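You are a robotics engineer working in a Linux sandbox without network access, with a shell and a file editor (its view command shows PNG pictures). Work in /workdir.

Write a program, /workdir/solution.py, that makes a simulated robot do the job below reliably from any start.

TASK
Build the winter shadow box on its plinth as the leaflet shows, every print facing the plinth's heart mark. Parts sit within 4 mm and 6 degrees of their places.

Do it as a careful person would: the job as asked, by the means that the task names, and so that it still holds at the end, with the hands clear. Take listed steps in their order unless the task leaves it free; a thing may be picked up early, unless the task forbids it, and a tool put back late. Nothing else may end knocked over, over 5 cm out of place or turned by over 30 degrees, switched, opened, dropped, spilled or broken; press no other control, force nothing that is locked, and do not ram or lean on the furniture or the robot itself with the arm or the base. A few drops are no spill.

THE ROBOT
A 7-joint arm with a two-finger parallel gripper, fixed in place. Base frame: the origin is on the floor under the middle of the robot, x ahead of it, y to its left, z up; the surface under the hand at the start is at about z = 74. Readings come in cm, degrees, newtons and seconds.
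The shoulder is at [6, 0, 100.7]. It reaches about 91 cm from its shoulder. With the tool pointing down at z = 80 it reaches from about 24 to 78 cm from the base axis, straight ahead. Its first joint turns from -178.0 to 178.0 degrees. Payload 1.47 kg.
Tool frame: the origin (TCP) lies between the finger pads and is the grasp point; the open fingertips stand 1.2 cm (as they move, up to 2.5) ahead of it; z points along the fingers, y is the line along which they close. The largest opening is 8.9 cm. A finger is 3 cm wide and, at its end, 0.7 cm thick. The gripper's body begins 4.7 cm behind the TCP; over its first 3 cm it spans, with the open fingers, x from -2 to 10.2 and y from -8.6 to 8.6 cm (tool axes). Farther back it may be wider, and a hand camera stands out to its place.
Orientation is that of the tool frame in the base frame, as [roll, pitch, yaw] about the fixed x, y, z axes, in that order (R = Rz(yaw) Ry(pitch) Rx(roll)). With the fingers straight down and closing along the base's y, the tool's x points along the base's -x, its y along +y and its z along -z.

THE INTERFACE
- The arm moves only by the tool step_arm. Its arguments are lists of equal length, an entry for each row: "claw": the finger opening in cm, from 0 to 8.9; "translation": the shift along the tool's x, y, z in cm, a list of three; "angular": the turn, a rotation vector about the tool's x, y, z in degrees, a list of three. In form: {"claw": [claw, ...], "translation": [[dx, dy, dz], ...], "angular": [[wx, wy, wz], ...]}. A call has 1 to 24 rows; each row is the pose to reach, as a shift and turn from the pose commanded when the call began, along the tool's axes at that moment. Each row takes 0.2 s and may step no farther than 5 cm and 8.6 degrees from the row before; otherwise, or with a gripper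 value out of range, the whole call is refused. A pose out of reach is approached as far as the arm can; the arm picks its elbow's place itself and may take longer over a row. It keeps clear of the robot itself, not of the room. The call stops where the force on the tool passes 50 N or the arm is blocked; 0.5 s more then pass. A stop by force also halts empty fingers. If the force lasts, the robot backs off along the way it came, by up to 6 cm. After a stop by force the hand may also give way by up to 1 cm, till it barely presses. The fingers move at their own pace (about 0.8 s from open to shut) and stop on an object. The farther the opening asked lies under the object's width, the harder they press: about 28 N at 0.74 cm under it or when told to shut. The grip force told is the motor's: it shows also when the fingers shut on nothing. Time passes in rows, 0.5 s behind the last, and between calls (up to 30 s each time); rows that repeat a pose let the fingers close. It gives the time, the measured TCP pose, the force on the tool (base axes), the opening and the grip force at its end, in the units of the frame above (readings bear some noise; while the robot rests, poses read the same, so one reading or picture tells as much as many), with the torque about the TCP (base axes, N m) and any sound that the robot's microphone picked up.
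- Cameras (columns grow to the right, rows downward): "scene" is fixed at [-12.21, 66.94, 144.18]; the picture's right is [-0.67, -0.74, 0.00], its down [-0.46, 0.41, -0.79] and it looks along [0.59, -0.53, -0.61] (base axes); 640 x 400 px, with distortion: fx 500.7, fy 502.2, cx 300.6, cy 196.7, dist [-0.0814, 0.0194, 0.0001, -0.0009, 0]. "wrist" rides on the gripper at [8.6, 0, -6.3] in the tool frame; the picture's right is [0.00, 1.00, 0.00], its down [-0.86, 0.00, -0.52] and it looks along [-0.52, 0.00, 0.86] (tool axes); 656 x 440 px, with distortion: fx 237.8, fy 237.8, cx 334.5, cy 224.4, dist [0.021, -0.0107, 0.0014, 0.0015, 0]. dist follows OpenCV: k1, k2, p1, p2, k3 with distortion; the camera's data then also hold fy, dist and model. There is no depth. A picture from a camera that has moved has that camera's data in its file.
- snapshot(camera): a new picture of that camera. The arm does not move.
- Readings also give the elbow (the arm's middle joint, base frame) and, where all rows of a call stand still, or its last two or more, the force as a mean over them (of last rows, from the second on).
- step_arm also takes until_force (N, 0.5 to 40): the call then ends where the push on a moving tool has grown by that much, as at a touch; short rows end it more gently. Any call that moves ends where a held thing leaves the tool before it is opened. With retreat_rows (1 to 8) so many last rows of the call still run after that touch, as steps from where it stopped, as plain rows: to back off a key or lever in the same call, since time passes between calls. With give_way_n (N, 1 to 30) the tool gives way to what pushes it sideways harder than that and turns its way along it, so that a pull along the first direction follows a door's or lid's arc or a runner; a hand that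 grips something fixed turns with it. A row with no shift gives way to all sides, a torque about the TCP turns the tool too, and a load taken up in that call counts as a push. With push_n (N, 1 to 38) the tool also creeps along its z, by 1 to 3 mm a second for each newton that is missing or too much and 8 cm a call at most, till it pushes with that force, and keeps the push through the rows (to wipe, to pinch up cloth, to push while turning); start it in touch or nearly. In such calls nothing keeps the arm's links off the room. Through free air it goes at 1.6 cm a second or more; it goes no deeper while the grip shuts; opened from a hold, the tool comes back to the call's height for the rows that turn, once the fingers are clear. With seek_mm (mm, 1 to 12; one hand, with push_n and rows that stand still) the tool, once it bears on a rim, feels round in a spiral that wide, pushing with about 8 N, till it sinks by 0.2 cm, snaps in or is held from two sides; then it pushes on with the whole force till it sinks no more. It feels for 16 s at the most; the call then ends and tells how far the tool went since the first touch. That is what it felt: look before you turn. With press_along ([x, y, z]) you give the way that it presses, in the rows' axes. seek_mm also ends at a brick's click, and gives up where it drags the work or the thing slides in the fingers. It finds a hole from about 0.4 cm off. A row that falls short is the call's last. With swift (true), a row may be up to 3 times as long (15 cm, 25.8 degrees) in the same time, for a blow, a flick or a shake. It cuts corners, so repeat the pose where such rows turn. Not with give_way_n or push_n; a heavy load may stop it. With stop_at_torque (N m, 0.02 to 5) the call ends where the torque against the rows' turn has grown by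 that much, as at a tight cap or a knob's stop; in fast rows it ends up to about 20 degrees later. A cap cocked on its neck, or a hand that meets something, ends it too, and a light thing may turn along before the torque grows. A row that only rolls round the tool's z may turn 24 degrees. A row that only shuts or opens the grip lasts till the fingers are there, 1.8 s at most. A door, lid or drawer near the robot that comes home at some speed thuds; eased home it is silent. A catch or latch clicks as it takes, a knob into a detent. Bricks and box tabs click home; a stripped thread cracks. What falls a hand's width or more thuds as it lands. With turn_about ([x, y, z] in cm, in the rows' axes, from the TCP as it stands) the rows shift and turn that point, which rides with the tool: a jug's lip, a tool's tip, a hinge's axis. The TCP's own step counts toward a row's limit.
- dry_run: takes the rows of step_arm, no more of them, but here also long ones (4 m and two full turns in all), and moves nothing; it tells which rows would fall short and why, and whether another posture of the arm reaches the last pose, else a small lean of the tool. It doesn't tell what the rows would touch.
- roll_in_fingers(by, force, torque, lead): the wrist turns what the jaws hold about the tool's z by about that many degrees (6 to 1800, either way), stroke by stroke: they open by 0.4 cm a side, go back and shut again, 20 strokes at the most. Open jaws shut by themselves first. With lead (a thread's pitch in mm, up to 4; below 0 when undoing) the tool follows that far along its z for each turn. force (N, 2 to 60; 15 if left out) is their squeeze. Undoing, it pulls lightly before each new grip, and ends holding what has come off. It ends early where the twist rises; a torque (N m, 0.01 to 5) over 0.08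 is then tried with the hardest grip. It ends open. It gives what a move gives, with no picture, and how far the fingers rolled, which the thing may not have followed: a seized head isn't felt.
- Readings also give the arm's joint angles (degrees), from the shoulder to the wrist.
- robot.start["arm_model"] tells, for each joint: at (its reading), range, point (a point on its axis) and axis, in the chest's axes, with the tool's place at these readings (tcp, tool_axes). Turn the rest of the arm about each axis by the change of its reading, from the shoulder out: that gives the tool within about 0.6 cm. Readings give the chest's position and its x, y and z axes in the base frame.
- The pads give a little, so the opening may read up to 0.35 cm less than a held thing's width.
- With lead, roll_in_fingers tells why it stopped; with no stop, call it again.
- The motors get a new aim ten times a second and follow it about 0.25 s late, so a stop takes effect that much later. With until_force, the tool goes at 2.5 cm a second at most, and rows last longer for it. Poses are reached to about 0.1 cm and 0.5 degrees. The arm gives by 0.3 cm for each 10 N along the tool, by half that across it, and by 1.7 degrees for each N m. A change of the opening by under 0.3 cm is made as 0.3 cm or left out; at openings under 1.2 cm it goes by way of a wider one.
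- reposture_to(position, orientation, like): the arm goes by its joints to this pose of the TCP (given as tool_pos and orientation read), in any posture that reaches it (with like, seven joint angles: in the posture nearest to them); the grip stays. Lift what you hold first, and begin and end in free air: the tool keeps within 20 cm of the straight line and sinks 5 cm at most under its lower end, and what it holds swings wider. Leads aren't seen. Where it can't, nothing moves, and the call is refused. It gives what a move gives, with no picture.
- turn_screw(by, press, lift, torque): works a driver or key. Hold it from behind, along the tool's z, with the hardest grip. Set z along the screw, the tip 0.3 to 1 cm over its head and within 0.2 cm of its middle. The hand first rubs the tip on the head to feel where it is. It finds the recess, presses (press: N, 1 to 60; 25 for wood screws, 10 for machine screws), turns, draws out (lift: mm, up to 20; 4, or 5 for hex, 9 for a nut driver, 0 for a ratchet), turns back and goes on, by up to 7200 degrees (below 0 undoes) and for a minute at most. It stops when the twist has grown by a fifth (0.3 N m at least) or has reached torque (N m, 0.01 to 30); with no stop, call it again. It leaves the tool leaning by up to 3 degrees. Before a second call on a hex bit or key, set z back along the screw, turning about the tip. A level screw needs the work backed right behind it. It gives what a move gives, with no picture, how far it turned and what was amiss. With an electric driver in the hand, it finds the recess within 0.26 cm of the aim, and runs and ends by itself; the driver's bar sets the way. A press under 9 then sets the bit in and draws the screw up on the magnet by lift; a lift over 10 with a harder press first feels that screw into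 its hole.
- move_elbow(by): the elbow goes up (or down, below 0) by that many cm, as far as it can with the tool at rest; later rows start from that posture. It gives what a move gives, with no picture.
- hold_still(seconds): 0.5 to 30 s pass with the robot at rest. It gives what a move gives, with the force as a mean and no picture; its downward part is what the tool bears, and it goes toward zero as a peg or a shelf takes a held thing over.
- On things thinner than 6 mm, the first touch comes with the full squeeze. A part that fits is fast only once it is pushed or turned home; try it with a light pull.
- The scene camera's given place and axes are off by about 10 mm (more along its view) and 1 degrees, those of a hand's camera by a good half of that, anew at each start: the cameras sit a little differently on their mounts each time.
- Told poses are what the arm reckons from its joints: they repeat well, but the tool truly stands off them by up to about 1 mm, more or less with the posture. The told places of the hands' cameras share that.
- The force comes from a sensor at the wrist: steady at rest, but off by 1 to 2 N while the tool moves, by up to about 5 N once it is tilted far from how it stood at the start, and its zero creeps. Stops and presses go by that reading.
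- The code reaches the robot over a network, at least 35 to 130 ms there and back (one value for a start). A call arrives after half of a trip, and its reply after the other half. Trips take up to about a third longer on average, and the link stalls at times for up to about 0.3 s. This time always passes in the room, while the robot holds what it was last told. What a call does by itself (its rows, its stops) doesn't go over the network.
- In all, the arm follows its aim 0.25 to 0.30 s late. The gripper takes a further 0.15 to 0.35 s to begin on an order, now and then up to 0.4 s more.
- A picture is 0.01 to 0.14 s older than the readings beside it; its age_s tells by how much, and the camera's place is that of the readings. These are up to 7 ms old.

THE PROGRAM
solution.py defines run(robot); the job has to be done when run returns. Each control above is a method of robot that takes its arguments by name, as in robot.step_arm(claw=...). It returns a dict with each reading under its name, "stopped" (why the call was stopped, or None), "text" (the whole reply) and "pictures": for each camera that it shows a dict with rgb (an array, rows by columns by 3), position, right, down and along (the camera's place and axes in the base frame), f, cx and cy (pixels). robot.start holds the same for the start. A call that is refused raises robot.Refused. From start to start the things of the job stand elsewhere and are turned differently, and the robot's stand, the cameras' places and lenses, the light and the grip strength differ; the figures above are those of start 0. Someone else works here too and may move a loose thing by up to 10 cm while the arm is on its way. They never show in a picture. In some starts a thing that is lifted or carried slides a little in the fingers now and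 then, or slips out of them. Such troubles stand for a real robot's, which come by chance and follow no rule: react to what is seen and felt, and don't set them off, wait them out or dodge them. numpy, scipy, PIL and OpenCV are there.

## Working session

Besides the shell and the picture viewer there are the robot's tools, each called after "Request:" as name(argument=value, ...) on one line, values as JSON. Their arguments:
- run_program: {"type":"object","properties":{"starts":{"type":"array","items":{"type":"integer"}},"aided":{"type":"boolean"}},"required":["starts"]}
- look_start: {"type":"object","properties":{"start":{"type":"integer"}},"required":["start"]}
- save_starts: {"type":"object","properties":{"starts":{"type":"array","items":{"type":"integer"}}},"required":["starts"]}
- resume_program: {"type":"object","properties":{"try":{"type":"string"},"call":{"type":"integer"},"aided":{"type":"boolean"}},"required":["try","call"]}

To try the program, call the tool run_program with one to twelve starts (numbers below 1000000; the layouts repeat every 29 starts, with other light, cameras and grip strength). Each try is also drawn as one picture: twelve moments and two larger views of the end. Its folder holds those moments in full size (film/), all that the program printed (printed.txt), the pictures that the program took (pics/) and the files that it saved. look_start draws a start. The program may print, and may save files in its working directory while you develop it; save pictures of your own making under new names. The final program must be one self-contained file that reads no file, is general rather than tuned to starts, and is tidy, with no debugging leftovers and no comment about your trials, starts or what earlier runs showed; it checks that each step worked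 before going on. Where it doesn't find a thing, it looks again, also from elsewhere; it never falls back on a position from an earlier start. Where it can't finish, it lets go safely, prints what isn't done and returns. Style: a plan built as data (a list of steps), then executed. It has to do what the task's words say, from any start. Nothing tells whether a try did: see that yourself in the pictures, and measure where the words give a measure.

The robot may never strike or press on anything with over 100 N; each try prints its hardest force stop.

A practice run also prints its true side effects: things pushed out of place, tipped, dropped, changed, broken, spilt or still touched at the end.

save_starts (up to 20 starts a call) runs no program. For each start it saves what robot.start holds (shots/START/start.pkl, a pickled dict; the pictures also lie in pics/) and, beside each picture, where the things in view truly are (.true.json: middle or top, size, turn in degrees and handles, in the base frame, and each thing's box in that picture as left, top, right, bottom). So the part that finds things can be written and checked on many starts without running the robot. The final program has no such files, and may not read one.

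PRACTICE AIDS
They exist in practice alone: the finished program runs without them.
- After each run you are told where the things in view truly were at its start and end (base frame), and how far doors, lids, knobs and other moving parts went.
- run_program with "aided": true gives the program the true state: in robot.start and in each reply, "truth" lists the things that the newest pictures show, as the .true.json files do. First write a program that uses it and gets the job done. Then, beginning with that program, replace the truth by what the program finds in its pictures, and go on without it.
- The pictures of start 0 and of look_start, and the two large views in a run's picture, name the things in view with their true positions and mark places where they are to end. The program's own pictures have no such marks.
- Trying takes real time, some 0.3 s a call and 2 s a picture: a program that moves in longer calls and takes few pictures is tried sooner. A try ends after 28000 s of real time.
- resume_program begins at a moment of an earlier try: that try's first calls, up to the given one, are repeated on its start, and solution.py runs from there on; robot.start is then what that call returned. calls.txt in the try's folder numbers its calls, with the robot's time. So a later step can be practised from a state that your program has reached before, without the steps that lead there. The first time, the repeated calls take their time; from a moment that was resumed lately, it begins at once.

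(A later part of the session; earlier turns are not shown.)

Request:
run_program(starts=[148,149,151,158], aided=true)

```text
start 148: the program ran to its end; ended at 1207 s after 665 calls; force stops 0; side effects: none; picture: runs/028_start148/film.png
truly, at the start (base frame, cm): night sky panel middle [51.7, 41.5, 80.5], turned -90.0 degrees; snowy hills panel middle [43.2, 41.5, 78.9], turned -90.0 degrees; village panel middle [38.7, 41.5, 78.7], turned -90.0 degrees; fir tree middle [33.2, 45.5, 78.2], turned -90.0 degrees; snowman middle [33.2, 37.5, 78.0], turned -90.0 degrees; side wall middle [46.7, 2.5, 80.5], turned -90.0 degrees; side wall middle [51.7, 2.5, 80.5], turned -90.0 degrees; window frame middle [47.5, 41.5, 80.5], turned -90.0 degrees; heart topper middle [27.7, 45.5, 77.8], turned -90.0 degrees; round topper middle [27.7, 37.5, 77.8], turned -90.0 degrees; battery tea light middle [51.1, 20.2, 77.3], turned 60.0 degrees; shadow box lid middle [35.6, 0.8, 76.4], turned -56.0 degrees; shadow box kit board middle [39.2, 22.0, 75.3], turned -90.0 degrees; slotted plinth middle [36.2, 22.0, 76.0], turned -90.0 degrees
truly, at the end (base frame, cm): side wall middle [36.3, 28.8, 80.9], turned 180.0 degrees; side wall middle [36.2, 15.3, 80.9], turned 180.0 degrees; window frame middle [25.3, 36.8, 76.2], turned -117.0 degrees; heart topper middle [32.2, 44.5, 76.8], turned -25.0 degrees; round topper middle [31.3, 33.3, 76.2], turned 169.0 degrees; shadow box lid middle [36.2, 22.2, 86.5], turned -90.0 degrees; slotted plinth middle [36.2, 22.0, 76.0], turned -90.0 degrees; shadow box kit board middle [39.2, 22.0, 75.3], turned -90.0 degrees; shadow box leaflet middle [66.0, 23.0, 87.3], turned -91.0 degrees
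set the snowman in its slot: the snowman slipped out
set the snowman in its slot: the hand has no room for the snowman
set the fir tree in its slot: the fir tree slipped out
set the village in its slot: the village slipped out
set the snowy hills in its slot: the snowy hills slipped out
set the night sky in its slot: the night sky slipped out
set the left wall in its slot: the left wall slipped out
set the right wall in its slot: the right wall slipped out
set the window frame in its slot: the window frame slipped out
set the window frame in its slot: the hand has no room for the window frame
set the window frame in its slot: the hand has no room for the window frame
set the round topper in its slot: the round topper slipped out
set the round topper in its slot: the hand has no room for the round topper
set the round topper in its slot: the hand has no room for the round topper
set the heart topper in its slot: the heart topper slipped out
set the heart topper in its slot: the hand has no room for the heart topper
set the heart topper in its slot: the hand has no room for the heart topper
The shadow box is built.

start 149: the program ran to its end; ended at 1073 s after 636 calls; force stops 0; side effects: none; picture: runs/028_start149/film.png
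truly, at the start (base frame, cm): night sky panel middle [51.7, 41.5, 80.5], turned -90.0 degrees; snowy hills panel middle [43.2, 41.5, 78.9], turned -90.0 degrees; village panel middle [38.7, 41.5, 78.7], turned -90.0 degrees; fir tree middle [33.2, 45.5, 78.2], turned -90.0 degrees; snowman middle [33.2, 37.5, 78.0], turned -90.0 degrees; side wall middle [46.7, 2.5, 80.5], turned -90.0 degrees; side wall middle [51.7, 2.5, 80.5], turned -90.0 degrees; window frame middle [47.5, 41.5, 80.5], turned -90.0 degrees; heart topper middle [27.7, 45.5, 77.8], turned -90.0 degrees; round topper middle [27.7, 37.5, 77.8], turned -90.0 degrees; battery tea light middle [47.8, 15.4, 77.3], turned 175.0 degrees; shadow box lid middle [34.4, -2.4, 76.4], turned 34.0 degrees; slotted plinth middle [36.2, 22.0, 76.0], turned -90.0 degrees; shadow box kit board middle [39.2, 22.0, 75.3], turned -90.0 degrees
truly, at the end (base frame, cm): fir tree middle [32.7, 41.0, 77.7], turned 90.0 degrees; side wall middle [36.3, 28.8, 80.9], turned -180.0 degrees; side wall middle [36.2, 15.3, 80.9], turned -180.0 degrees; window frame middle [39.0, 41.6, 76.8], turned -90.0 degrees; heart topper middle [36.2, 24.5, 89.1], turned -90.0 degrees; round topper middle [27.3, 37.4, 76.8], turned 172.0 degrees; shadow box lid middle [36.2, 22.0, 86.5], turned 90.0 degrees; slotted plinth middle [36.2, 22.0, 76.0], turned -90.0 degrees; shadow box kit board middle [39.2, 22.0, 75.3], turned -90.0 degrees
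set the snowman in its slot: the snowman slipped out
set the snowman in its slot: the hand has no room for the snowman
set the snowman in its slot: the hand has no room for the snowman
set the fir tree in its slot: the fir tree slipped out
set the fir tree in its slot: the hand has no room for the fir tree
set the fir tree in its slot: the hand has no room for the fir tree
set the village in its slot: the village slipped out
set the snowy hills in its slot: the snowy hills slipped out
set the night sky in its slot: the night sky slipped out
set the left wall in its slot: the left wall slipped out
set the right wall in its slot: the right wall slipped out
set the window frame in its slot: the window frame slipped out
set the window frame in its slot: the hand has no room for the window frame
set the window frame in its slot: the hand has no room for the window frame
set the round topper in its slot: the round topper slipped out
set the round topper in its slot: the hand has no room for the round topper
set the round topper in its slot: the hand has no room for the round topper
set the heart topper in its slot: the heart topper slipped out
The shadow box is built.

start 151: the program ran to its end; ended at 1340 s after 782 calls; force stops 0; side effects: none; picture: runs/028_start151/film.png
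truly, at the start (base frame, cm): night sky panel middle [61.7, 46.5, 80.5], turned -90.0 degrees; snowy hills panel middle [53.2, 46.5, 78.9], turned -90.0 degrees; village panel middle [48.7, 46.5, 78.7], turned -90.0 degrees; fir tree middle [43.2, 50.5, 78.2], turned -90.0 degrees; snowman middle [43.2, 42.5, 78.0], turned -90.0 degrees; side wall middle [56.7, 7.5, 80.5], turned -90.0 degrees; side wall middle [61.7, 7.5, 80.5], turned -90.0 degrees; window frame middle [57.5, 46.5, 80.5], turned -90.0 degrees; heart topper middle [37.7, 50.5, 77.8], turned -90.0 degrees; round topper middle [37.7, 42.5, 77.8], turned -90.0 degrees; battery tea light middle [57.8, 22.4, 77.3], turned -146.0 degrees; shadow box lid middle [40.9, -0.6, 76.2], turned -166.0 degrees; slotted plinth middle [46.2, 27.0, 76.0], turned -90.0 degrees; shadow box kit board middle [49.2, 27.0, 75.3], turned -90.0 degrees; shadow box leaflet middle [81.7, 23.2, 87.3], turned -102.0 degrees
truly, at the end (base frame, cm): night sky panel middle [51.9, 27.0, 80.9], turned -90.0 degrees; snowy hills panel middle [45.9, 37.6, 77.1], turned -90.0 degrees; snowman middle [41.7, 30.2, 77.2], turned 18.0 degrees; side wall middle [46.5, 40.9, 77.2], turned 179.0 degrees; window frame middle [34.6, 39.8, 75.9], turned -95.0 degrees; heart topper middle [43.9, 43.8, 77.4], turned -138.0 degrees; round topper middle [39.2, 43.3, 77.8], turned 3.0 degrees; shadow box lid middle [46.2, 27.2, 86.5], turned -93.0 degrees; slotted plinth middle [46.2, 27.0, 76.0], turned -90.0 degrees; shadow box kit board middle [49.2, 27.0, 75.3], turned -90.0 degrees; shadow box leaflet middle [81.7, 23.2, 87.3], turned -102.0 degrees
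set the snowman in its slot: the snowman slipped out
set the snowman in its slot: the hand has no room for the snowman
set the snowman in its slot: the hand has no room for the snowman
set the fir tree in its slot: the fir tree slipped out
set the fir tree in its slot: the fir tree slipped out
set the fir tree in its slot: the hand has no room for the fir tree
set the village in its slot: the village slipped out
set the village in its slot: the village does not go in
set the village in its slot: the village does not go in
set the snowy hills in its slot: the snowy hills slipped out
set the snowy hills in its slot: the fingers missed the snowy hills
set the snowy hills in its slot: the fingers missed the snowy hills
set the night sky in its slot: the night sky slipped out
set the left wall in its slot: the left wall slipped out
set the left wall in its slot: the left wall does not go in
set the left wall in its slot: the left wall was not found
set the right wall in its slot: the right wall slipped out
set the window frame in its slot: the window frame slipped out
set the window frame in its slot: the hand has no room for the window frame
set the window frame in its slot: the hand has no room for the window frame
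set the round topper in its slot: the round topper slipped out
set the round topper in its slot: the round topper was not found
set the round topper in its slot: the round topper was not found
set the heart topper in its slot: the heart topper slipped out
set the heart topper in its slot: the heart topper slipped out
set the heart topper in its slot: the hand has no room for the heart topper
The shadow box is built.

start 158: the program ran to its end; ended at 1122 s after 661 calls; force stops 0; side effects: none; picture: runs/028_start158/film.png
truly, at the start (base frame, cm): night sky panel middle [51.7, 51.5, 80.5], turned -90.0 degrees; snowy hills panel middle [43.2, 51.5, 78.9], turned -90.0 degrees; village panel middle [38.7, 51.5, 78.7], turned -90.0 degrees; fir tree middle [33.2, 55.5, 78.2], turned -90.0 degrees; snowman middle [33.2, 47.5, 78.0], turned -90.0 degrees; side wall middle [46.7, 12.5, 80.5], turned -90.0 degrees; side wall middle [51.7, 12.5, 80.5], turned -90.0 degrees; window frame middle [47.5, 51.5, 80.5], turned -90.0 degrees; heart topper middle [27.7, 55.5, 77.8], turned -90.0 degrees; round topper middle [27.7, 47.5, 77.8], turned -90.0 degrees; battery tea light middle [48.1, 34.4, 77.3], turned 139.0 degrees; shadow box lid middle [30.9, 9.3, 76.4], turned -135.0 degrees; slotted plinth middle [36.2, 32.0, 76.0], turned -90.0 degrees; shadow box kit board middle [39.2, 32.0, 75.3], turned -90.0 degrees
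truly, at the end (base frame, cm): village panel middle [34.8, 32.0, 79.1], turned -89.0 degrees; fir tree middle [31.5, 49.9, 76.8], turned 161.0 degrees; snowman middle [32.8, 28.6, 78.4], turned -90.0 degrees; side wall middle [36.2, 38.7, 80.9], turned -180.0 degrees; side wall middle [36.2, 25.2, 80.9], turned -180.0 degrees; window frame middle [36.3, 51.6, 77.0], turned -92.0 degrees; heart topper middle [29.6, 49.7, 78.0], turned -90.0 degrees; round topper middle [28.1, 36.8, 76.6], turned -90.0 degrees; shadow box lid middle [36.2, 31.9, 86.5], turned -91.0 degrees; slotted plinth middle [36.2, 32.0, 76.0], turned -90.0 degrees; shadow box kit board middle [39.2, 32.0, 75.3], turned -90.0 degrees
set the snowman in its slot: the snowman slipped out
set the fir tree in its slot: the fir tree slipped out
set the fir tree in its slot: the hand has no room for the fir tree
set the fir tree in its slot: the hand has no room for the fir tree
set the village in its slot: the village slipped out
set the snowy hills in its slot: the snowy hills slipped out
set the night sky in its slot: the night sky slipped out
set the left wall in its slot: the left wall slipped out
set the right wall in its slot: the right wall slipped out
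set the window frame in its slot: the window frame slipped out
set the window frame in its slot: the hand has no room for the window frame
set the window frame in its slot: the hand has no room for the window frame
set the round topper in its slot: the round topper slipped out
set the round topper in its slot: the hand has no room for the round topper
set the round topper in its slot: the hand has no room for the round topper
set the heart topper in its slot: the heart topper slipped out
set the heart topper in its slot: the fingers met something on their way to the heart topper
set the heart topper in its slot: the fingers met something on their way to the heart topper
The shadow box is built.
```

```bash
cd /workdir; for s in 148 149 151 158; do echo "# $s"; grep -E "SLIP|NEAR|TROUBLE|FAILED|inhand|BUMP .*0\.[23]" runs/028_start$s/out.txt | sed 's/  */ /g; s/stopped in row.*//; s/ panel//; s/ topper//g; s/^\[[0-9]*\] //' | awk '/NEAR/{if(n++>0)next} /SLIP/{n=0} /TROUBLE/{if($0==t)next;t=$0} /inhand/{gsub(/[][]/," "); if($3<0.25&&$3>-0.25&&$NF<2)next} {print}' | cut -c1-135; done
```

```text
# 148
SLIP snowman [-3.43 8. 2.17]
BUMP [-3.44 8. 7.17] [ 0. 0. -0.3] 0.0 None
NEAR snowman [-3.29 10.96 0.2 ] [-78. 3. -1.] 0.31 | snowman [-3.32 11.14 -0.1 ] tilt 83 yaw -90.0
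TROUBLE choose the hand has no room for the snowman
SLIP fir tree [-3.7 22.04 1.16]
BUMP [-3.71 22.03 6.14] [-0.1 0.3 0.3] 0.0 None
NEAR fir tree [-3.7 22.03 2.6 ] [ 0. 0. -2.] 0.4 | fir tree [-3.66 22.14 2.4 ] tilt 0 yaw -90.0
SLIP village [-0.29 3.54 0.69]
BUMP [-0.31 3.54 5.65] [-0.2 0. -0.1] 0.0 None
NEAR village [-0.38 3.53 3.34] [ 0. 1. -0.] 0.48 | village [-0.3 3.55 3.3 ] tilt 0 yaw -90.0
SLIP snowy hills [3.35 8.15 0.7 ]
BUMP [3.29 8.11 5.7 ] [-0.1 0.5 -0.2] 0.0 None
NEAR snowy hills [3.25 9.13 3.46] [-15. 1. 0.] 0.43 | snowy hills [3.28 9.26 3.3 ] tilt 15 yaw -90.0
SLIP night sky [14.68 5.5 -1.22]
BUMP [14.66 5.46 3.78] [-0.3 0.1 0.3] 0.0 None
NEAR night sky [14.78 5.45 3.07] [1. 0. 0.] 0.54 | night sky [14.79 5.49 3.1 ] tilt 0 yaw -90.0
SLIP left wall [ 10.44 -11.37 0.7 ]
BUMP [ 10.45 -11.36 5.75] [-0.1 -0.2 0.4] 0.0 None
NEAR left wall [ 10.37 -10.25 3.96] [-14. 1. -1.] 0.46 | side wall [ 10.53 -10.12 3.8 ] tilt 14 yaw -90.0
SLIP right wall [13.55 -9.37 -0.17]
BUMP [13.49 -9.39 4.81] [ 0. -0.2 0. ] 0.0 None
NEAR right wall [13.64 -9.25 3.39] [-2. -1. 0.] 0.53 | side wall [13.63 -9.21 3.2 ] tilt 2 yaw -90.0
SLIP window frame [-6.77 16.02 1.08]
NEAR window frame [-10.8 14.9 -0.94] [-119. 22. 90.] 0.36 | window frame [-10.74 15.02 -0.9 ] tilt 103 yaw -121.0
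TROUBLE choose the hand has no room for the window frame
FAILED set the window frame in its slot
SLIP round [-6.38 17.33 3.15]
BUMP [-6.42 17.33 8.15] [-0.3 0.8 0.1] 0.0 None
NEAR round [-4.84 11.4 -0.72] [ 89. 84. -70.] 0.32 | round [-4.83 11.34 -0.9 ] tilt 113 yaw 169.0
TROUBLE choose the hand has no room for the round
FAILED set the round in its slot
SLIP heart [-5.51 19.83 2.68]
BUMP [-5.47 19.83 7.71] [-0.2 -0.1 0.3] 0.0 None
NEAR heart [-3.99 22.48 -0.26] [-49. 80. 51.] 0.54 | heart [-3.96 22.54 -0.3 ] tilt 90 yaw -25.0
TROUBLE choose the hand has no room for the heart
FAILED set the heart in its slot
# 149
SLIP snowman [-3.26 7.72 1.02]
BUMP [-3.3 7.64 6.01] [ 0.5 0.5 -0.2] 0.0 None
NEAR snowman [-3.37 3.75 1.11] [101. -2. -2.] 0.52 | snowman [-3.38 3.71 1. ] tilt 100 yaw 88.0
TROUBLE choose the hand has no room for the snowman
FAILED set the snowman in its slot
SLIP fir tree [-3.45 14.78 2.16]
NEAR fir tree [-3.41 18.91 0.79] [-107. -1. 0.] 0.44 | fir tree [-3.44 19.01 0.7 ] tilt 108 yaw 90.0
TROUBLE choose the hand has no room for the fir tree
FAILED set the fir tree in its slot
SLIP village [ 1.15 15.07 0.71]
NEAR village [ 1.15 15.09 3.01] [ 0. -0. -0.] 0.5 | village [ 1.15 15.1 3. ] tilt 0 yaw -90.0
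SLIP snowy hills [ 4.13 11.17 0.69]
NEAR snowy hills [ 4.14 11.44 3.49] [-3. 1. 1.] 0.59 | snowy hills [ 4.14 11.49 3.4 ] tilt 3 yaw -90.0
SLIP night sky [14.47 5.29 -1.2 ]
BUMP [14.41 5.32 3.82] [0.1 0.9 0.3] 0.0 None
NEAR night sky [14.48 5.25 3.17] [ 1. -0. 1.] 0.6 | night sky [14.42 5.26 3.2 ] tilt 0 yaw -90.0
SLIP left wall [13.01 8.22 -1.21]
BUMP [12.96 8.2 3.77] [-0.2 0.9 -0.1] 0.0 None
NEAR left wall [13.08 8.17 3.36] [ -0. -1. -82.] 0.52 | side wall [13.03 8.27 3.2 ] tilt 0 yaw -172.0
SLIP right wall [13.01 -8.26 -1.2 ]
BUMP [12.96 -8.25 3.87] [0.1 0.2 0.1] 0.0 None
NEAR right wall [13.09 -8.23 3.4 ] [ -0. -1. -31.] 0.54 | side wall [12.99 -8.23 3.2 ] tilt 0 yaw -121.0
SLIP window frame [ 8.46 19.5 0.7 ]
BUMP [ 8.49 19.56 5.7 ] [ 0.2 0.3 -0.5] 0.0 None
NEAR window frame [ 2.86 21.04 -0.24] [-0. 90. -1.] 0.23 | window frame [ 2.86 19.59 -0.2 ] tilt 90 yaw -90.0
TROUBLE choose the hand has no room for the window frame
FAILED set the window frame in its slot
SLIP round [-6.69 12.41 4.06]
NEAR round [-8.84 15.41 -0.31] [-65. 73. 64.] 0.26 | round [-8.85 15.42 -0.2 ] tilt 90 yaw 172.0
TROUBLE choose the hand has no room for the round
FAILED set the round in its slot
SLIP heart [-7.38 20.24 2.62]
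BUMP [-7.41 20.24 7.64] [0.1 0.5 0.1] 0.0 None
NEAR heart [-7.32 22.93 1.08] [-69. -0. -0.] 0.61 | heart [-7.33 22.92 1. ] tilt 69 yaw -90.0
# 151
SLIP snowman [-3.4 7.32 2.22]
BUMP [-3.44 7.33 7.25] [ 0.6 0.3 -0.4] 0.0 None
NEAR snowman [-3.33 3.41 1.03] [100. 1. 0.] 0.51 | snowman [-3.36 3.32 0.98] tilt 99 yaw 90.0
TROUBLE choose the hand has no room for the snowman
FAILED set the snowman in its slot
SLIP fir tree [-2.95 5.52 4.08]
NEAR fir tree [-2.97 9.34 -0.09] [57. 4. 3.] 0.36 | fir tree [-3.08 9.92 -0.52] tilt 121 yaw 96.0
inhand  0.05 0.01 0.02  tilt 178
inhand   1.1 -3.45 -2.94  tilt 90
TROUBLE carry the fir tree slipped out
TROUBLE choose the hand has no room for the fir tree
FAILED set the fir tree in its slot
SLIP village [ 0.97 13.58 0.73]
BUMP [ 0.97 13.58 5.68] [ 0.2 0.5 -0.5] 0.0 None
NEAR village [ 0.97 13.59 3. ] [ 0. -0. -0.] 0.49 | village [ 1.01 13.53 2.98] tilt 0 yaw -90.0
TROUBLE lower_in the village does not go in
FAILED set the village in its slot
SLIP snowy hills [ 3.9 10.35 0.72]
BUMP [ 3.92 10.34 5.74] [-0.2 0.6 -0.6] 0.0 None
NEAR snowy hills [ 3.86 10.66 3.52] [-3. 0. -1.] 0.58 | snowy hills [ 3.82 10.64 3.38] tilt 3 yaw -90.0
TROUBLE take the fingers missed the snowy hills
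FAILED set the snowy hills in its slot
SLIP night sky [14.67 6.79 0.71]
NEAR night sky [14.78 6.54 3.2 ] [ 2. -0. 0.] 0.57 | night sky [14.63 6.57 3.28] tilt 2 yaw -90.0
SLIP left wall [12.73 -0.67 -1.17]
BUMP [12.69 -0.62 3.83] [-0.1 0.5 -0.2] 0.0 None
NEAR left wall [12.79 -0.64 3.36] [-0. -1. -0.] 0.62 | side wall [12.75 -0.64 3.18] tilt 0 yaw -90.0
TROUBLE lower_in the left wall does not go in
FAILED set the left wall in its slot
SLIP right wall [13. -8.61 -1.21]
BUMP [12.95 -8.63 3.78] [ 0.3 0.8 -0.1] 0.0 None
NEAR right wall [13.03 -8.73 3.16] [ -0. -1. -68.] 0.59 | side wall [12.97 -8.64 3.18] tilt 0 yaw -158.0
SLIP window frame [-6.8 12.28 1.47]
NEAR window frame [-11.41 12.71 -1.01] [-141. 1. 103.] 0.45 | window frame [-11.38 12.7 -0.92] tilt 107 yaw -94.0
TROUBLE choose the hand has no room for the window frame
FAILED set the window frame in its slot
SLIP round [-6.67 13.93 1.24]
BUMP [-6.63 13.96 6.27] [ 0.8 0.2 -0.9] 0.0 None
NEAR round [-5.99 16. 2.06] [-61. 9. -13.] 0.1 | round [-6.99 16.21 0.78] tilt 87 yaw 3.0
FAILED set the round in its slot
SLIP heart [-4.66 18.43 1.74]
BUMP [-4.69 18.41 6.77] [ 0.3 0.4 -0.6] 0.0 None
NEAR heart [-4.73 18.47 2.7 ] [-2. 0. 0.] 0.65 | heart [-4.7 18.42 2.58] tilt 3 yaw -90.0
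inhand   -3.04 14.39 -12.94  tilt 88
TROUBLE carry the heart slipped out
TROUBLE choose the hand has no room for the heart
FAILED set the heart in its slot
# 158
SLIP snowman [-3.16 4.49 1.12]
BUMP [-3.15 4.5 6.08] [ 0. 0.2 -0.2] 0.0 None
NEAR snowman [-3.15 4.55 2.72] [-0. -0. -2.] 0.55 | snowman [-3.19 4.57 2.73] tilt 0 yaw -90.0
SLIP fir tree [-3.38 13.77 2.49]
BUMP [-3.39 13.78 7.49] [-0.7 -0.2 0.3] 0.0 None
NEAR fir tree [-3.37 17.76 0.75] [-107. 0. 1.] 0.41 | fir tree [-3.38 17.87 0.73] tilt 108 yaw 90.0
TROUBLE choose the hand has no room for the fir tree
FAILED set the fir tree in its slot
SLIP village [ 0.54 10.05 0.72]
NEAR village [ 0.56 10.27 3.24] [-3. 1. -0.] 0.51 | village [ 0.51 10.26 3.23] tilt 4 yaw -90.0
SLIP snowy hills [ 5.76 17.73 0.71]
BUMP [ 5.73 17.75 5.72] [ 0.1 0.1 -0.3] 0.0 None
NEAR snowy hills [ 5.73 17.93 3.23] [-0. 1. 0.] 0.67 | snowy hills [ 5.72 17.86 3.23] tilt 0 yaw -90.0
SLIP night sky [14.7 11.52 0.71]
NEAR night sky [14.72 10.29 4.16] [16. 0. 1.] 0.5 | night sky [14.61 10.25 4.33] tilt 15 yaw -90.0
SLIP left wall [12.95 1.4 -1.19]
NEAR left wall [13.03 1.41 3.31] [-0. -1. 0.] 0.62 | side wall [13. 1.36 3.23] tilt 0 yaw -90.0
SLIP right wall [ 14.49 -16.57 0.68]
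BUMP [ 14.47 -16.52 5.74] [ 0.3 0.1 -0.4] 0.0 None
NEAR right wall [ 14.53 -16.6 4.86] [-1. -1. -0.] 0.46 | side wall [ 14.39 -16.65 4.83] tilt 0 yaw -90.0
SLIP window frame [ 6.25 19.51 0.67]
BUMP [ 6.27 19.46 5.68] [ 0.1 -0.1 -0.3] 0.0 None
NEAR window frame [ 0.11 19.53 -0.26] [ -2. -88. -1.] 0.49 | window frame [ 0.12 19.56 0.03] tilt 88 yaw -92.0
TROUBLE choose the hand has no room for the window frame
FAILED set the window frame in its slot
SLIP round [-8.1 16.54 3.48]
BUMP [-8.13 16.52 8.54] [ 0.8 -0.3 -0.8] 0.0 None
NEAR round [-8.02 5.98 -0.22] [90. -2. -2.] 0.2 | round [-8.09 4.77 -0.37] tilt 65 yaw -90.0
TROUBLE choose the hand has no room for the round
FAILED set the round in its slot
SLIP heart [-6.55 20.45 3.22]
BUMP [-6.6 20.48 8.21] [ 0.6 -0.3 -0.2] 0.0 None
NEAR heart [-6.56 17.63 1.04] [68. -0. -1.] 0.56 | heart [-6.58 17.67 1.03] tilt 69 yaw -90.0
TROUBLE take the fingers met something on their way to the heart
FAILED set the heart in its slot
```

```bash
cd /workdir && ls && wc -l dev/*.py && cat dev/build.sh && cat dev/p1_geo.py dev/p2_arm.py
```

```text
dev
dev_before_A
mont.py
pics
runs
shots
solution.py
start0
tab.py
v
   115 dev/b1.py
   134 dev/b2.py
    74 dev/b3.py
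    84 dev/ba.py
    42 dev/base.py
     9 dev/data.py
    17 dev/e1.py
    25 dev/e2.py
    36 dev/e3.py
    21 dev/e4.py
    30 dev/e5.py
    38 dev/f1.py
    10 dev/f2.py
    94 dev/h.py
    21 dev/mid.py
    10 dev/moved.py
    12 dev/off.py
    17 dev/outl.py
   105 dev/p1_geo.py
   156 dev/p2_arm.py
   231 dev/p3_vis.py
   155 dev/p4_kit.py
   588 dev/p5_job.py
    16 dev/show.py
    21 dev/sum.py
    13 dev/t1.py
    17 dev/t2.py
    13 dev/t3.py
    23 dev/t4.py
    15 dev/t5.py
     8 dev/t6.py
    16 dev/t7.py
    46 dev/t_cal.py
    11 dev/t_col.py
    17 dev/t_lid.py
    24 dev/t_out.py
    13 dev/t_tint.py
     9 dev/t_v.py
    29 dev/x_drop.py
    30 dev/x_drop2.py
    22 dev/x_slip.py
  2367 total
cd /workdir; cat dev/p1_geo.py dev/p2_arm.py dev/p3_vis.py dev/p4_kit.py dev/p5_job.py > solution.py
if [ "$1" = dev ]; then cat dev/h.py $2 >> solution.py; fi
python3 -c "exec(open('solution.py').read())" && wc -l solution.py
import math
from collections import namedtuple
from contextlib import suppress
from dataclasses import dataclass

import cv2
import numpy as np
from numpy.lib.stride_tricks import sliding_window_view
from scipy.ndimage import gaussian_filter1d, map_coordinates, maximum_filter
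from scipy.optimize import least_squares, minimize
from scipy.spatial.transform import Rotation


# ---------------------------------------------------------------- geometry

def pose(rotation=None, place=(0, 0, 0)):
    result = np.eye(4)
    if rotation is not None:
        result[:3, :3] = rotation
    result[:3, 3] = place
    return result


def shift(x=0.0, y=0.0, z=0.0):
    return pose(None, (x, y, z))


def turn(axis, degrees):
    return pose(Rotation.from_euler(axis, degrees, degrees=True).as_matrix())


def twist(six):
    """Pose from a shift (cm) and a rotation vector (degrees)."""
    return pose(Rotation.from_rotvec(six[3:6], degrees=True).as_matrix(), six[:3])


def untwist(frame):
    return np.r_[frame[:3, 3], Rotation.from_matrix(frame[:3, :3]).as_rotvec(degrees=True)]


def inverse(frame):
    return pose(frame[:3, :3].T, -frame[:3, :3].T @ frame[:3, 3])


def apply(frame, points):
    return np.asarray(points, float) @ frame[:3, :3].T + frame[:3, 3]


def unit(vectors):
    vectors = np.asarray(vectors, float)
    return vectors / (np.linalg.norm(vectors, axis=-1, keepdims=True) + 1e-12)


def heading(frame):
    """Direction of a frame's x axis on the floor, in degrees."""
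    return math.degrees(math.atan2(frame[1, 0], frame[0, 0]))


def grid(xs, ys, z=0.0):
    return lattice(xs, ys, [z])[:, :, 0]


def tilt(frame):
    """Angle between a frame's z axis and the vertical, up or down, in degrees."""
    return math.degrees(math.acos(min(1.0, abs(frame[2, 2]))))


def alike(first, second, distance, degrees):
    difference = untwist(inverse(first) @ second)
    return np.linalg.norm(difference[:3]) < distance and np.linalg.norm(difference[3:]) < degrees


def circle(radius, z, count=16):
    angles = np.arange(count) * 2 * np.pi / count
    return np.c_[radius * np.cos(angles), radius * np.sin(angles), np.full(count, z)]


def corners_of(low, high):
    return np.array([(x, y, z) for x in (low[0], high[0]) for y in (low[1], high[1]) for z in (low[2], high[2])], float)


def lattice(*axes):
    return np.stack(np.meshgrid(*axes, indexing='ij'), -1)


def box_points(low, high, spacing=0.9):
    return lattice(*(np.linspace(a, b, math.ceil((b - a) / spacing) + 1) for a, b in zip(low, high))).reshape(-1, 3)


def rim_of(corners, count):
    """Points spread evenly round a plane polygon, the outward direction at each, and its length."""
    corners = np.vstack([corners, corners[:1]])
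    run = np.r_[0, np.linalg.norm(np.diff(corners, axis=0), axis=1).cumsum()]
    rim = np.stack([np.interp(np.arange(count) * run[-1] / count, run, column) for column in corners.T], -1)
    outward = unit(np.roll(rim, -1, 0) - np.roll(rim, 1, 0))[:, ::-1] * [1, -1]
    return rim, outward * np.sign((outward * (rim - rim.mean(0))).sum()), run[-1]


def gaps(points, boxes):
    """Distance of each point from the nearest box; a box is a frame and two opposite corners in it."""
    nearest = np.full(len(points), np.inf)
    for frame, low, high in boxes:
        local = apply(inverse(frame), points)
        nearest = np.minimum(nearest, np.linalg.norm(local - np.clip(local, low, high), axis=1))
    return nearest


# ---------------------------------------------------------------- the arm

SHOULDER = np.array([6.0, 0.0, 100.7])
FULL_STRETCH = 62.3


class Trouble(Exception):
    """A step did not work."""


def facing(yaw):
    """Tool pose with the fingers straight down; at yaw 0 they close along y and the camera is behind."""
    return turn('z', yaw) @ pose(np.diag([-1.0, 1.0, -1.0]))


def tip_lead(opening):
    """How far the fingertips stand ahead of the TCP."""
    return 2.5 - 1.3 * ((opening - 1.5) / 7.4) ** 2


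def hand_points(opening):
    """Points on the outside of the hand, in the tool frame, and the margin that each should keep."""
    lead = tip_lead(opening)
    fingers = [(x, side * (opening / 2 + min(0.7 + 0.6 * back, 4.15)), lead - back)
               for x in (-1.5, 0, 1.5) for side in (-1, 1) for back in np.arange(0, 10)]
    camera = [(x, y, z) for x in np.linspace(-2, 10.2, 9) for y in (-2, 0, 2) for z in (-4.7, -8)]
    body = [circle(5.5, -back) * (0.65 if back < 17 else 1, 1, 1) for back in range(8, 30, 2)]
    points = np.vstack([fingers, camera, *body])
    return points, np.minimum(0.4 + 0.15 * (lead - points[:, 2]), 1.5)


def stretch(tool):
    """Distance from the shoulder to the wrist at a tool pose."""
    way = apply(tool, (0, 0, -24.7)) - SHOULDER
    along = way @ tool[:3, 2]
    return math.hypot(along, np.linalg.norm(way - along * tool[:3, 2]) - 7.6)


def raised(frame, height):
    return shift(z=height) @ frame


def at_height(frame, z):
    return raised(frame, z - frame[2, 3])


def wrist_yaw(frame):
    """Yaw of a tool pose, unwrapped to the range that the last joint covers at that place."""
    middle = math.degrees(math.atan2(frame[1, 3], frame[0, 3])) - 180
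    turned = frame[:3, :3] @ facing(0)[:3, :3]
    yaw = math.degrees(math.atan2(turned[1, 0] - turned[0, 1], turned[0, 0] + turned[1, 1]))
    return middle + (yaw - middle + 180) % 360 - 180


def between(start, end, step, angle=8.0):
    """Poses from one pose to another; the yaw goes the way that the wrist can turn."""
    yaws = wrist_yaw(start), wrist_yaw(end)
    leans = [untwist(turn('z', -yaw) @ frame @ facing(0))[3:] for yaw, frame in zip(yaws, (start, end))]
    way = end[:3, 3] - start[:3, 3]
    swing = abs(yaws[1] - yaws[0]) + np.linalg.norm(leans[1] - leans[0])
    count = max(1, math.ceil(np.linalg.norm(way) / step), math.ceil(swing / angle))
    return [shift(*(start[:3, 3] + t * way)) @ turn('z', yaws[0] + t * (yaws[1] - yaws[0]))
            @ twist(np.r_[0, 0, 0, leans[0] + t * (leans[1] - leans[0])]) @ facing(0)
            for t in np.arange(1, count + 1) / count]


class Arm:
    """Moves the tool to poses in the base frame and takes pictures with the hand camera."""

    def __init__(self, robot):
        self.robot, self.mount, self.board = robot, np.eye(4), None
        self.note(robot.start)
        self.aim, self.claw = self.tool, min(8.9, self.width)

    def note(self, reply):
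        axes = Rotation.from_euler('xyz', reply['orientation'], degrees=True).as_matrix()
        self.reply, self.tool = reply, pose(axes, reply['tool_pos'])
        self.width, self.force = reply['gripper_width'], np.array(reply['contact_force'])

    def rows(self, poses):
        steps = [untwist(inverse(self.aim) @ frame) for frame in poses]
        return dict(claw=[self.claw] * len(steps), translation=[step[:3].tolist() for step in steps],
                    angular=[step[3:].tolist() for step in steps])

    def follow(self, poses, **options):
        """Runs through the poses; returns why the arm stopped, or None."""
        for first in range(0, len(poses), 24):
            batch = poses[first:first + 24]
            self.note(self.robot.step_arm(**self.rows(batch), **options))
            lag = untwist(inverse(batch[-1]) @ self.tool)
            short = np.linalg.norm(lag[:3]) > 0.6 or np.linalg.norm(lag[3:]) > 2.5
            if self.reply['stopped'] or short or 'push_n' in options:
                self.aim = self.tool
                if self.reply['stopped'] or 'push_n' not in options:
                    return self.reply['stopped'] or 'out of reach'
            else:
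                self.aim = batch[-1] @ twist(0.35 * lag)
        return None

    def move(self, *targets, step=4.0, claw=None):
        """Goes through free air."""
        self.claw = self.claw if claw is None else claw
        poses = [self.aim]
        for target in targets:
            poses += between(poses[-1], target, step)
        stopped = self.follow(poses[1:] + poses[-1:])
        if stopped:
            raise Trouble(f'the arm stopped: {stopped}')

    def feel(self, target, force, step=0.3):
        """Goes slowly towards a pose; true if something is touched on the way."""
        return bool(self.follow(between(self.aim, target, step, 2.0) + [target], until_force=force))

    def travel(self, target, level, claw=None):
        """Goes up to the level, across, and down to the target."""
        start = at_height(self.aim, max(level, self.aim[2, 3]))
        self.move(start, at_height(target, max(level, target[2, 3])), target, claw=claw)

    def reaches(self, target, level):
        """Whether `travel` would get there, and with some play left in the wrist."""
        bearing = math.degrees(math.atan2(target[1, 3], target[0, 3]))
        if stretch(target) > FULL_STRETCH or abs(wrist_yaw(target) - bearing + 180) > 171:
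            return False
        way = between(self.aim, at_height(target, level), 15, 30) + [target]
        return 'would fall short' not in self.robot.dry_run(**self.rows(way))

    def touch(self, target, force=3.0, step=0.15):
        """Goes towards a pose until it meets something twice at the same place; true if it does."""
        met = None
        for _ in range(6):
            if not self.feel(target, force, step):
                return False
            if met is not None and np.linalg.norm(self.tool[:3, 3] - met) < 0.12:
                break
            met = self.tool[:3, 3]
        return True

    def straighten(self, target):
        """Goes to a pose in free air by the joints, to arrive with the elbow straight above the arm."""
        bearing = math.degrees(math.atan2(target[1, 3], target[0, 3] - SHOULDER[0]))
        self.note(self.robot.reposture_to(
            position=target[:3, 3].tolist(), like=[bearing, 0, 0, 110, 0, 70, bearing - 180 - wrist_yaw(target)],
            orientation=Rotation.from_matrix(target[:3, :3]).as_euler('xyz', degrees=True).tolist()))
        self.aim = self.tool if self.reply['stopped'] else target

    def grip(self, claw):
        self.claw = claw
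        aim = self.aim
        self.follow([aim] * 2)
        self.aim = self.aim if self.reply['stopped'] else aim
        return self.width

    def look(self):
        return Picture(self.robot.snapshot(camera='wrist')['pictures']['wrist'], self.mount, self.board)
```

```bash
cd /workdir && cat dev/p3_vis.py
```

```text
# ---------------------------------------------------------------- pictures and model fitting

class Picture:
    """One picture. `mount` corrects the camera pose that came with it; `board` is the kit board's colour."""

    def __init__(self, data, mount, board=None):
        axes = np.array([data['right'], data['down'], data['along']]).T
        self.told = pose(Rotation.from_matrix(axes).as_matrix(), data['position'])
        self.mount, self.board, self.maps = mount, board, {}
        self.focal = np.array([data['f'], data.get('fy', data['f'])])
        self.middle = np.array([data['cx'], data['cy']])
        self.dist = np.array(data.get('dist', np.zeros(5)), float)
        self.rgb = np.asarray(data['rgb'], np.float32)
        self.size = np.array(self.rgb.shape[1::-1])

    @property
    def camera(self):
        return self.told @ self.mount

    def project(self, points, camera=None):
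        seen = apply(inverse(self.camera if camera is None else camera), points)
        depth = np.maximum(seen[..., 2], 1e-3)
        x, y = np.clip(seen[..., 0] / depth, -1.9, 1.9), np.clip(seen[..., 1] / depth, -1.4, 1.4)
        k1, k2, p1, p2, k3 = self.dist
        r = x * x + y * y
        radial = 1 + r * (k1 + r * (k2 + r * k3))
        bent = np.stack([x * radial + 2 * p1 * x * y + p2 * (r + 2 * x * x),
                         y * radial + p1 * (r + 2 * y * y) + 2 * p2 * x * y], -1)
        return bent * self.focal + self.middle

    def holds(self, pixels, border=2):
        return ((pixels > border) & (pixels < self.size - 1 - border)).all(-1)

    def sample(self, pixels, image=None):
        image = self.rgb if image is None else image
        where = [pixels[..., 1], pixels[..., 0]]
        if image.ndim == 2:
            return map_coordinates(image, where, order=1, mode='nearest')
        return np.stack([map_coordinates(image[..., c], where, order=1, mode='nearest')
                         for c in range(image.shape[2])], -1)

    def likeness(self, colour):
        """How like the colour each pixel is, from 0 to 1, in any shade and also where it is overexposed."""
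        if colour not in self.maps:
            smooth = cv2.GaussianBlur(self.rgb, (0, 0), 0.8) + 4
            shade = (self.board + 4) * np.exp([colour.red, 0, colour.blue])
            gains = smooth / shade
            gain = np.where(smooth[..., 1:2] < 252, gains[..., 1:2], gains.max(-1, keepdims=True))
            miss = np.log(smooth / np.minimum(gain * shade, 259))
            hue = (miss[..., 0] - miss[..., 1]) ** 2 + 0.5 * (miss[..., 2] - miss[..., 1]) ** 2
            light = np.log(gain[..., 0])
            beyond = np.maximum(0, np.maximum(colour.darkest - light, light - colour.lightest))
            self.maps[colour] = np.exp(-0.5 * (hue / colour.spread ** 2 + (beyond / 0.15) ** 2))
        return self.maps[colour]


# A colour is given against the board's, in logarithms: its red and blue over its green, and its green's range.
Colour = namedtuple('Colour', 'red blue spread darkest lightest')
# A patch of a model, in one colour: the hull of its points or, if it is flat, the polygon through them
# on that side of the plane x = 0 on which the camera is.
Patch = namedtuple('Patch', 'points colour flat weight', defaults=(False, 1.0))


def best_of(found):
    """Of pairs of a pose and a score, that with the highest score."""
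    return max(found, key=lambda item: item[1])


def contrast(picture, frame, patch):
    """How much more of its colour lies just within a patch's outline than just beyond; at most 1."""
    eye = apply(inverse(frame), picture.camera[:3, 3])
    if patch.flat:
        corners = picture.project(apply(frame, patch.points * (np.sign(eye[0]), 1, 1)))
    else:
        corners = picture.project(apply(frame, patch.points))
        corners = corners[cv2.convexHull(corners.astype(np.float32), returnPoints=False)[:, 0]]
    rim, outward, length = rim_of(corners, 64)
    scale = picture.focal[0] / np.linalg.norm(patch.points.mean(0) - eye)
    depths = np.array([0.07, 0.15, 0.3, 0.55]) * min(scale, length / 7)
    pixels = rim + np.multiply.outer([-depths, depths], outward)
    within, beyond = picture.sample(pixels, picture.likeness(patch.colour))
    return ((within - beyond) * picture.holds(rim)).mean()


def agreement(pictures, frame, shape):
    """The mean contrast of a shape's patches; of a flat shape, a picture counts less if it is taken edge on."""
    shares = [min(0.45, 0.01 + abs(unit(picture.camera[:3, 3] - frame[:3, 3]) @ frame[:3, 0])) if shape[0].flat else 1
              for picture in pictures]
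    totals = [sum(patch.weight * contrast(picture, frame, patch) for patch in shape) for picture in pictures]
    return np.average(totals, weights=shares) / sum(abs(patch.weight) for patch in shape)


def match(pictures, frame, shape, doubt):
    """The pose near `frame` at which a shape's outlines agree best with the pictures, and how well."""
    free = np.diag(np.array(doubt, float))[np.flatnonzero(doubt)]
    best = np.zeros(len(free))
    for size in (0.6, 0.15):
        best = minimize(lambda x: 0.004 * x @ x - agreement(pictures, frame @ twist(x @ free), shape), best,
                        method='Nelder-Mead', options=dict(
                            initial_simplex=np.vstack([best, best + size * np.eye(len(free))]),
                            xatol=0.02, fatol=0.002)).x
    frame = frame @ twist(best @ free)
    return frame, agreement(pictures, frame, shape)


def colouring(pictures, points, colour, darkest=0.0):
    """How like a colour some points look, as a mean over the pictures that show them brightly enough."""
    total, count = np.zeros((2, *points.shape[:-1]), np.float32)
    for picture in pictures:
        pixels = picture.project(points)
        seen = picture.holds(pixels) & (picture.sample(pixels, picture.rgb.max(-1)) > darkest * picture.board.max())
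        total += seen * picture.sample(pixels, picture.likeness(colour))
        count += seen
    return total / np.maximum(count, 1.5)


def blobs(pictures, frame, colour, inner, outer, xs, ys, cell=0.3):
    """Places on a level where a disc of a colour is ringed by other colours, the clearest first."""
    ground = apply(frame, grid(np.arange(*xs, cell), np.arange(*ys, cell)))
    offsets = np.arange(-round(1.25 * outer / cell), round(1.25 * outer / cell) + 1) * cell
    radius = np.hypot(*np.meshgrid(offsets, offsets))
    disc, ring = radius < inner, (radius > outer) & (radius < 1.25 * outer)
    score = cv2.filter2D(colouring(pictures, ground, colour, 0.3), -1, disc / disc.sum() - ring / ring.sum())
    peaks = (score > 0.2) & (score == maximum_filter(score, round(2 * inner / cell)))
    return ground[peaks][np.argsort(-score[peaks])]


def sweep(pictures, frame, extent, shape, attitudes, cell=0.4):
    """Tries a flat shape in some attitudes all through a box; gives the poses that fit, the best first."""
    inner, outer = [], []
    for patch in shape:
        rim, outward, _ = rim_of(patch.points[:, 1:], 32)
        inner += [(0, *point) for point in rim - cell * patch.weight * outward]
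        outer += [(0, *point) for point in rim + cell * patch.weight * outward]
    border, size = math.ceil(np.linalg.norm(outer, axis=1).max() / cell), (np.array(extent) / cell).astype(int)
    cells = lattice(*(np.arange(-border, count + border) for count in size))
    volume = sliding_window_view(colouring(pictures, apply(frame, cell * cells), shape[0].colour), size)
    best, which = np.full(size, -np.inf), np.zeros(size, int)
    for index, attitude in enumerate(attitudes):
        within, beyond = (np.rint(apply(attitude, ring) / cell).astype(int) + border for ring in (inner, outer))
        score = volume[tuple(within.T)].sum(0) - volume[tuple(beyond.T)].sum(0)
        which[score > best], best = index, np.maximum(score, best)
    peaks = sorted(map(tuple, np.argwhere(best == maximum_filter(best, 3))), key=lambda peak: -best[peak])
    return [frame @ shift(*(cell * np.array(peak))) @ attitudes[which[peak]] for peak in peaks[:40]]


# Kinds of mark: a dark groove, a step down or a step up in the direction `outward`, any change of colour.
GROOVE, FALL, RISE, CHANGE = range(4)
WARM, BLUE = (0.6, 0.4, 0.0), (0.0, 0.2, 0.8)


def marks(start, end, outward, kind, channel, spacing=0.7):
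    """Marks along a line of a model. Columns: point, tangent, outward, colour channel, kind."""
    start, end = np.array(start, float), np.array(end, float)
    count = max(1, round(np.linalg.norm(end - start) / spacing))
    points = start + np.outer((np.arange(count) + 0.5) / count, end - start)
    rest = np.r_[unit(end - start), unit(outward), channel, kind]
    return np.hstack([points, np.tile(rest, (count, 1))])


def slot_marks(frame, length):
    """Marks of an empty slot that runs along the frame's y axis."""
    x, y = frame[:3, 0], frame[:3, 1]
    middle, half = frame[:3, 3], length / 2
    rows = [marks(middle - y * (half - 0.25), middle + y * (half - 0.25), x, GROOVE, WARM, 0.6)]
    for side in (-1, 1):
        tip = middle + y * side * half
        rows += [marks(tip - x * 0.05, tip + x * 0.05, y * side, RISE, WARM)] * 2
    return np.vstack(rows)


def measure(picture, frame, model, reach):
    """Finds marks within `reach` pixels of where they should be: their rows, pixels and normals."""
    points = apply(frame, model[:, :3])
    pixels = picture.project(points)
    along = unit(picture.project(points + 0.05 * model[:, 3:6] @ frame[:3, :3].T) - pixels)
    outward = picture.project(points + 0.05 * model[:, 6:9] @ frame[:3, :3].T) - pixels
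    normal = along[:, ::-1] * [1, -1]
    normal *= np.where((normal * outward).sum(1) < 0, -1, 1)[:, None]
    scale = picture.focal[0] / np.linalg.norm(points - picture.camera[:3, 3], axis=1).mean()
    offsets = np.arange(-reach - 9, reach + 9.01, 0.5)
    lines = pixels[:, None] + offsets[:, None] * normal[:, None]
    colours = np.mean([picture.sample(lines + side * along[:, None]) for side in (-1, 0, 1)], 0)
    grey = (colours * model[:, None, 9:12]).sum(-1)
    level = np.percentile(grey, 80, axis=1)[:, None] + 8
    width = max(2.4, 0.36 * scale)
    slope = gaussian_filter1d(grey, 2, axis=1, order=1) * 5 / level
    groove = gaussian_filter1d(grey, width, axis=1, order=2) * width ** 2 * 2 / level
    change = np.linalg.norm(gaussian_filter1d(colours, 2, axis=1, order=1), axis=-1) * 5 / level
    kind = model[:, 12].astype(int)
    response = np.choose(kind[:, None], [groove, -slope, slope, change])
    best = np.where(abs(offsets) <= reach, response, -9).argmax(1)
    rows = np.arange(len(model))
    before, peak, after = (response[rows, best + k] for k in (-1, 0, 1))
    found = (peak >= before) & (peak >= after) & (peak > np.array([0.15, 0.035, 0.06, 0.05])[kind])
    found &= picture.holds(pixels, 6) & (level[:, 0] > 0.35 * np.median(picture.rgb @ np.array(WARM, np.float32)))
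    offset = offsets[best] + 0.25 * (before - after) / np.minimum(before - 2 * peak + after, -1e-9)
    return model[found], (pixels + offset[:, None] * normal)[found], normal[found]


def fit(pictures, frame, model, doubt, reaches=(4, 2.5, 1.5), mount_doubt=None):
    """Adjusts the pose of a model so that its marks fall on what the pictures show.

    `doubt` says how far each of the six coordinates may be off. With `mount_doubt` the camera's mount
    is adjusted too. Returns the pose and the share of marks that agree with it.
    """
    doubts = np.r_[doubt, [] if mount_doubt is None else mount_doubt]
    start, mount, change = frame, pictures[0].mount, np.zeros(len(doubts))

    def misses(change):
        frame = start @ twist(change)
        rows = []
        for picture, (seen, pixels, normals) in zip(pictures, findings):
            camera = picture.camera if mount_doubt is None else picture.told @ mount @ twist(change[6:])
            rows.append(((picture.project(apply(frame, seen[:, :3]), camera) - pixels) * normals).sum(1))
        return np.concatenate(rows)

    def cost(change):
        miss = misses(change) / (0.2 * reach)
        return np.r_[np.sign(miss) * np.sqrt(np.log1p(miss ** 2)), change / doubts]

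    for reach in reaches:
        findings = [measure(picture, frame, model, reach) for picture in pictures]
        change = least_squares(cost, change, x_scale=doubts, max_nfev=25).x
        frame = start @ twist(change)
        if mount_doubt is not None:
            for picture in pictures:
                picture.mount = mount @ twist(change[6:])
    return frame, (abs(misses(change)) < 0.8).sum() / (len(pictures) * len(model))
```

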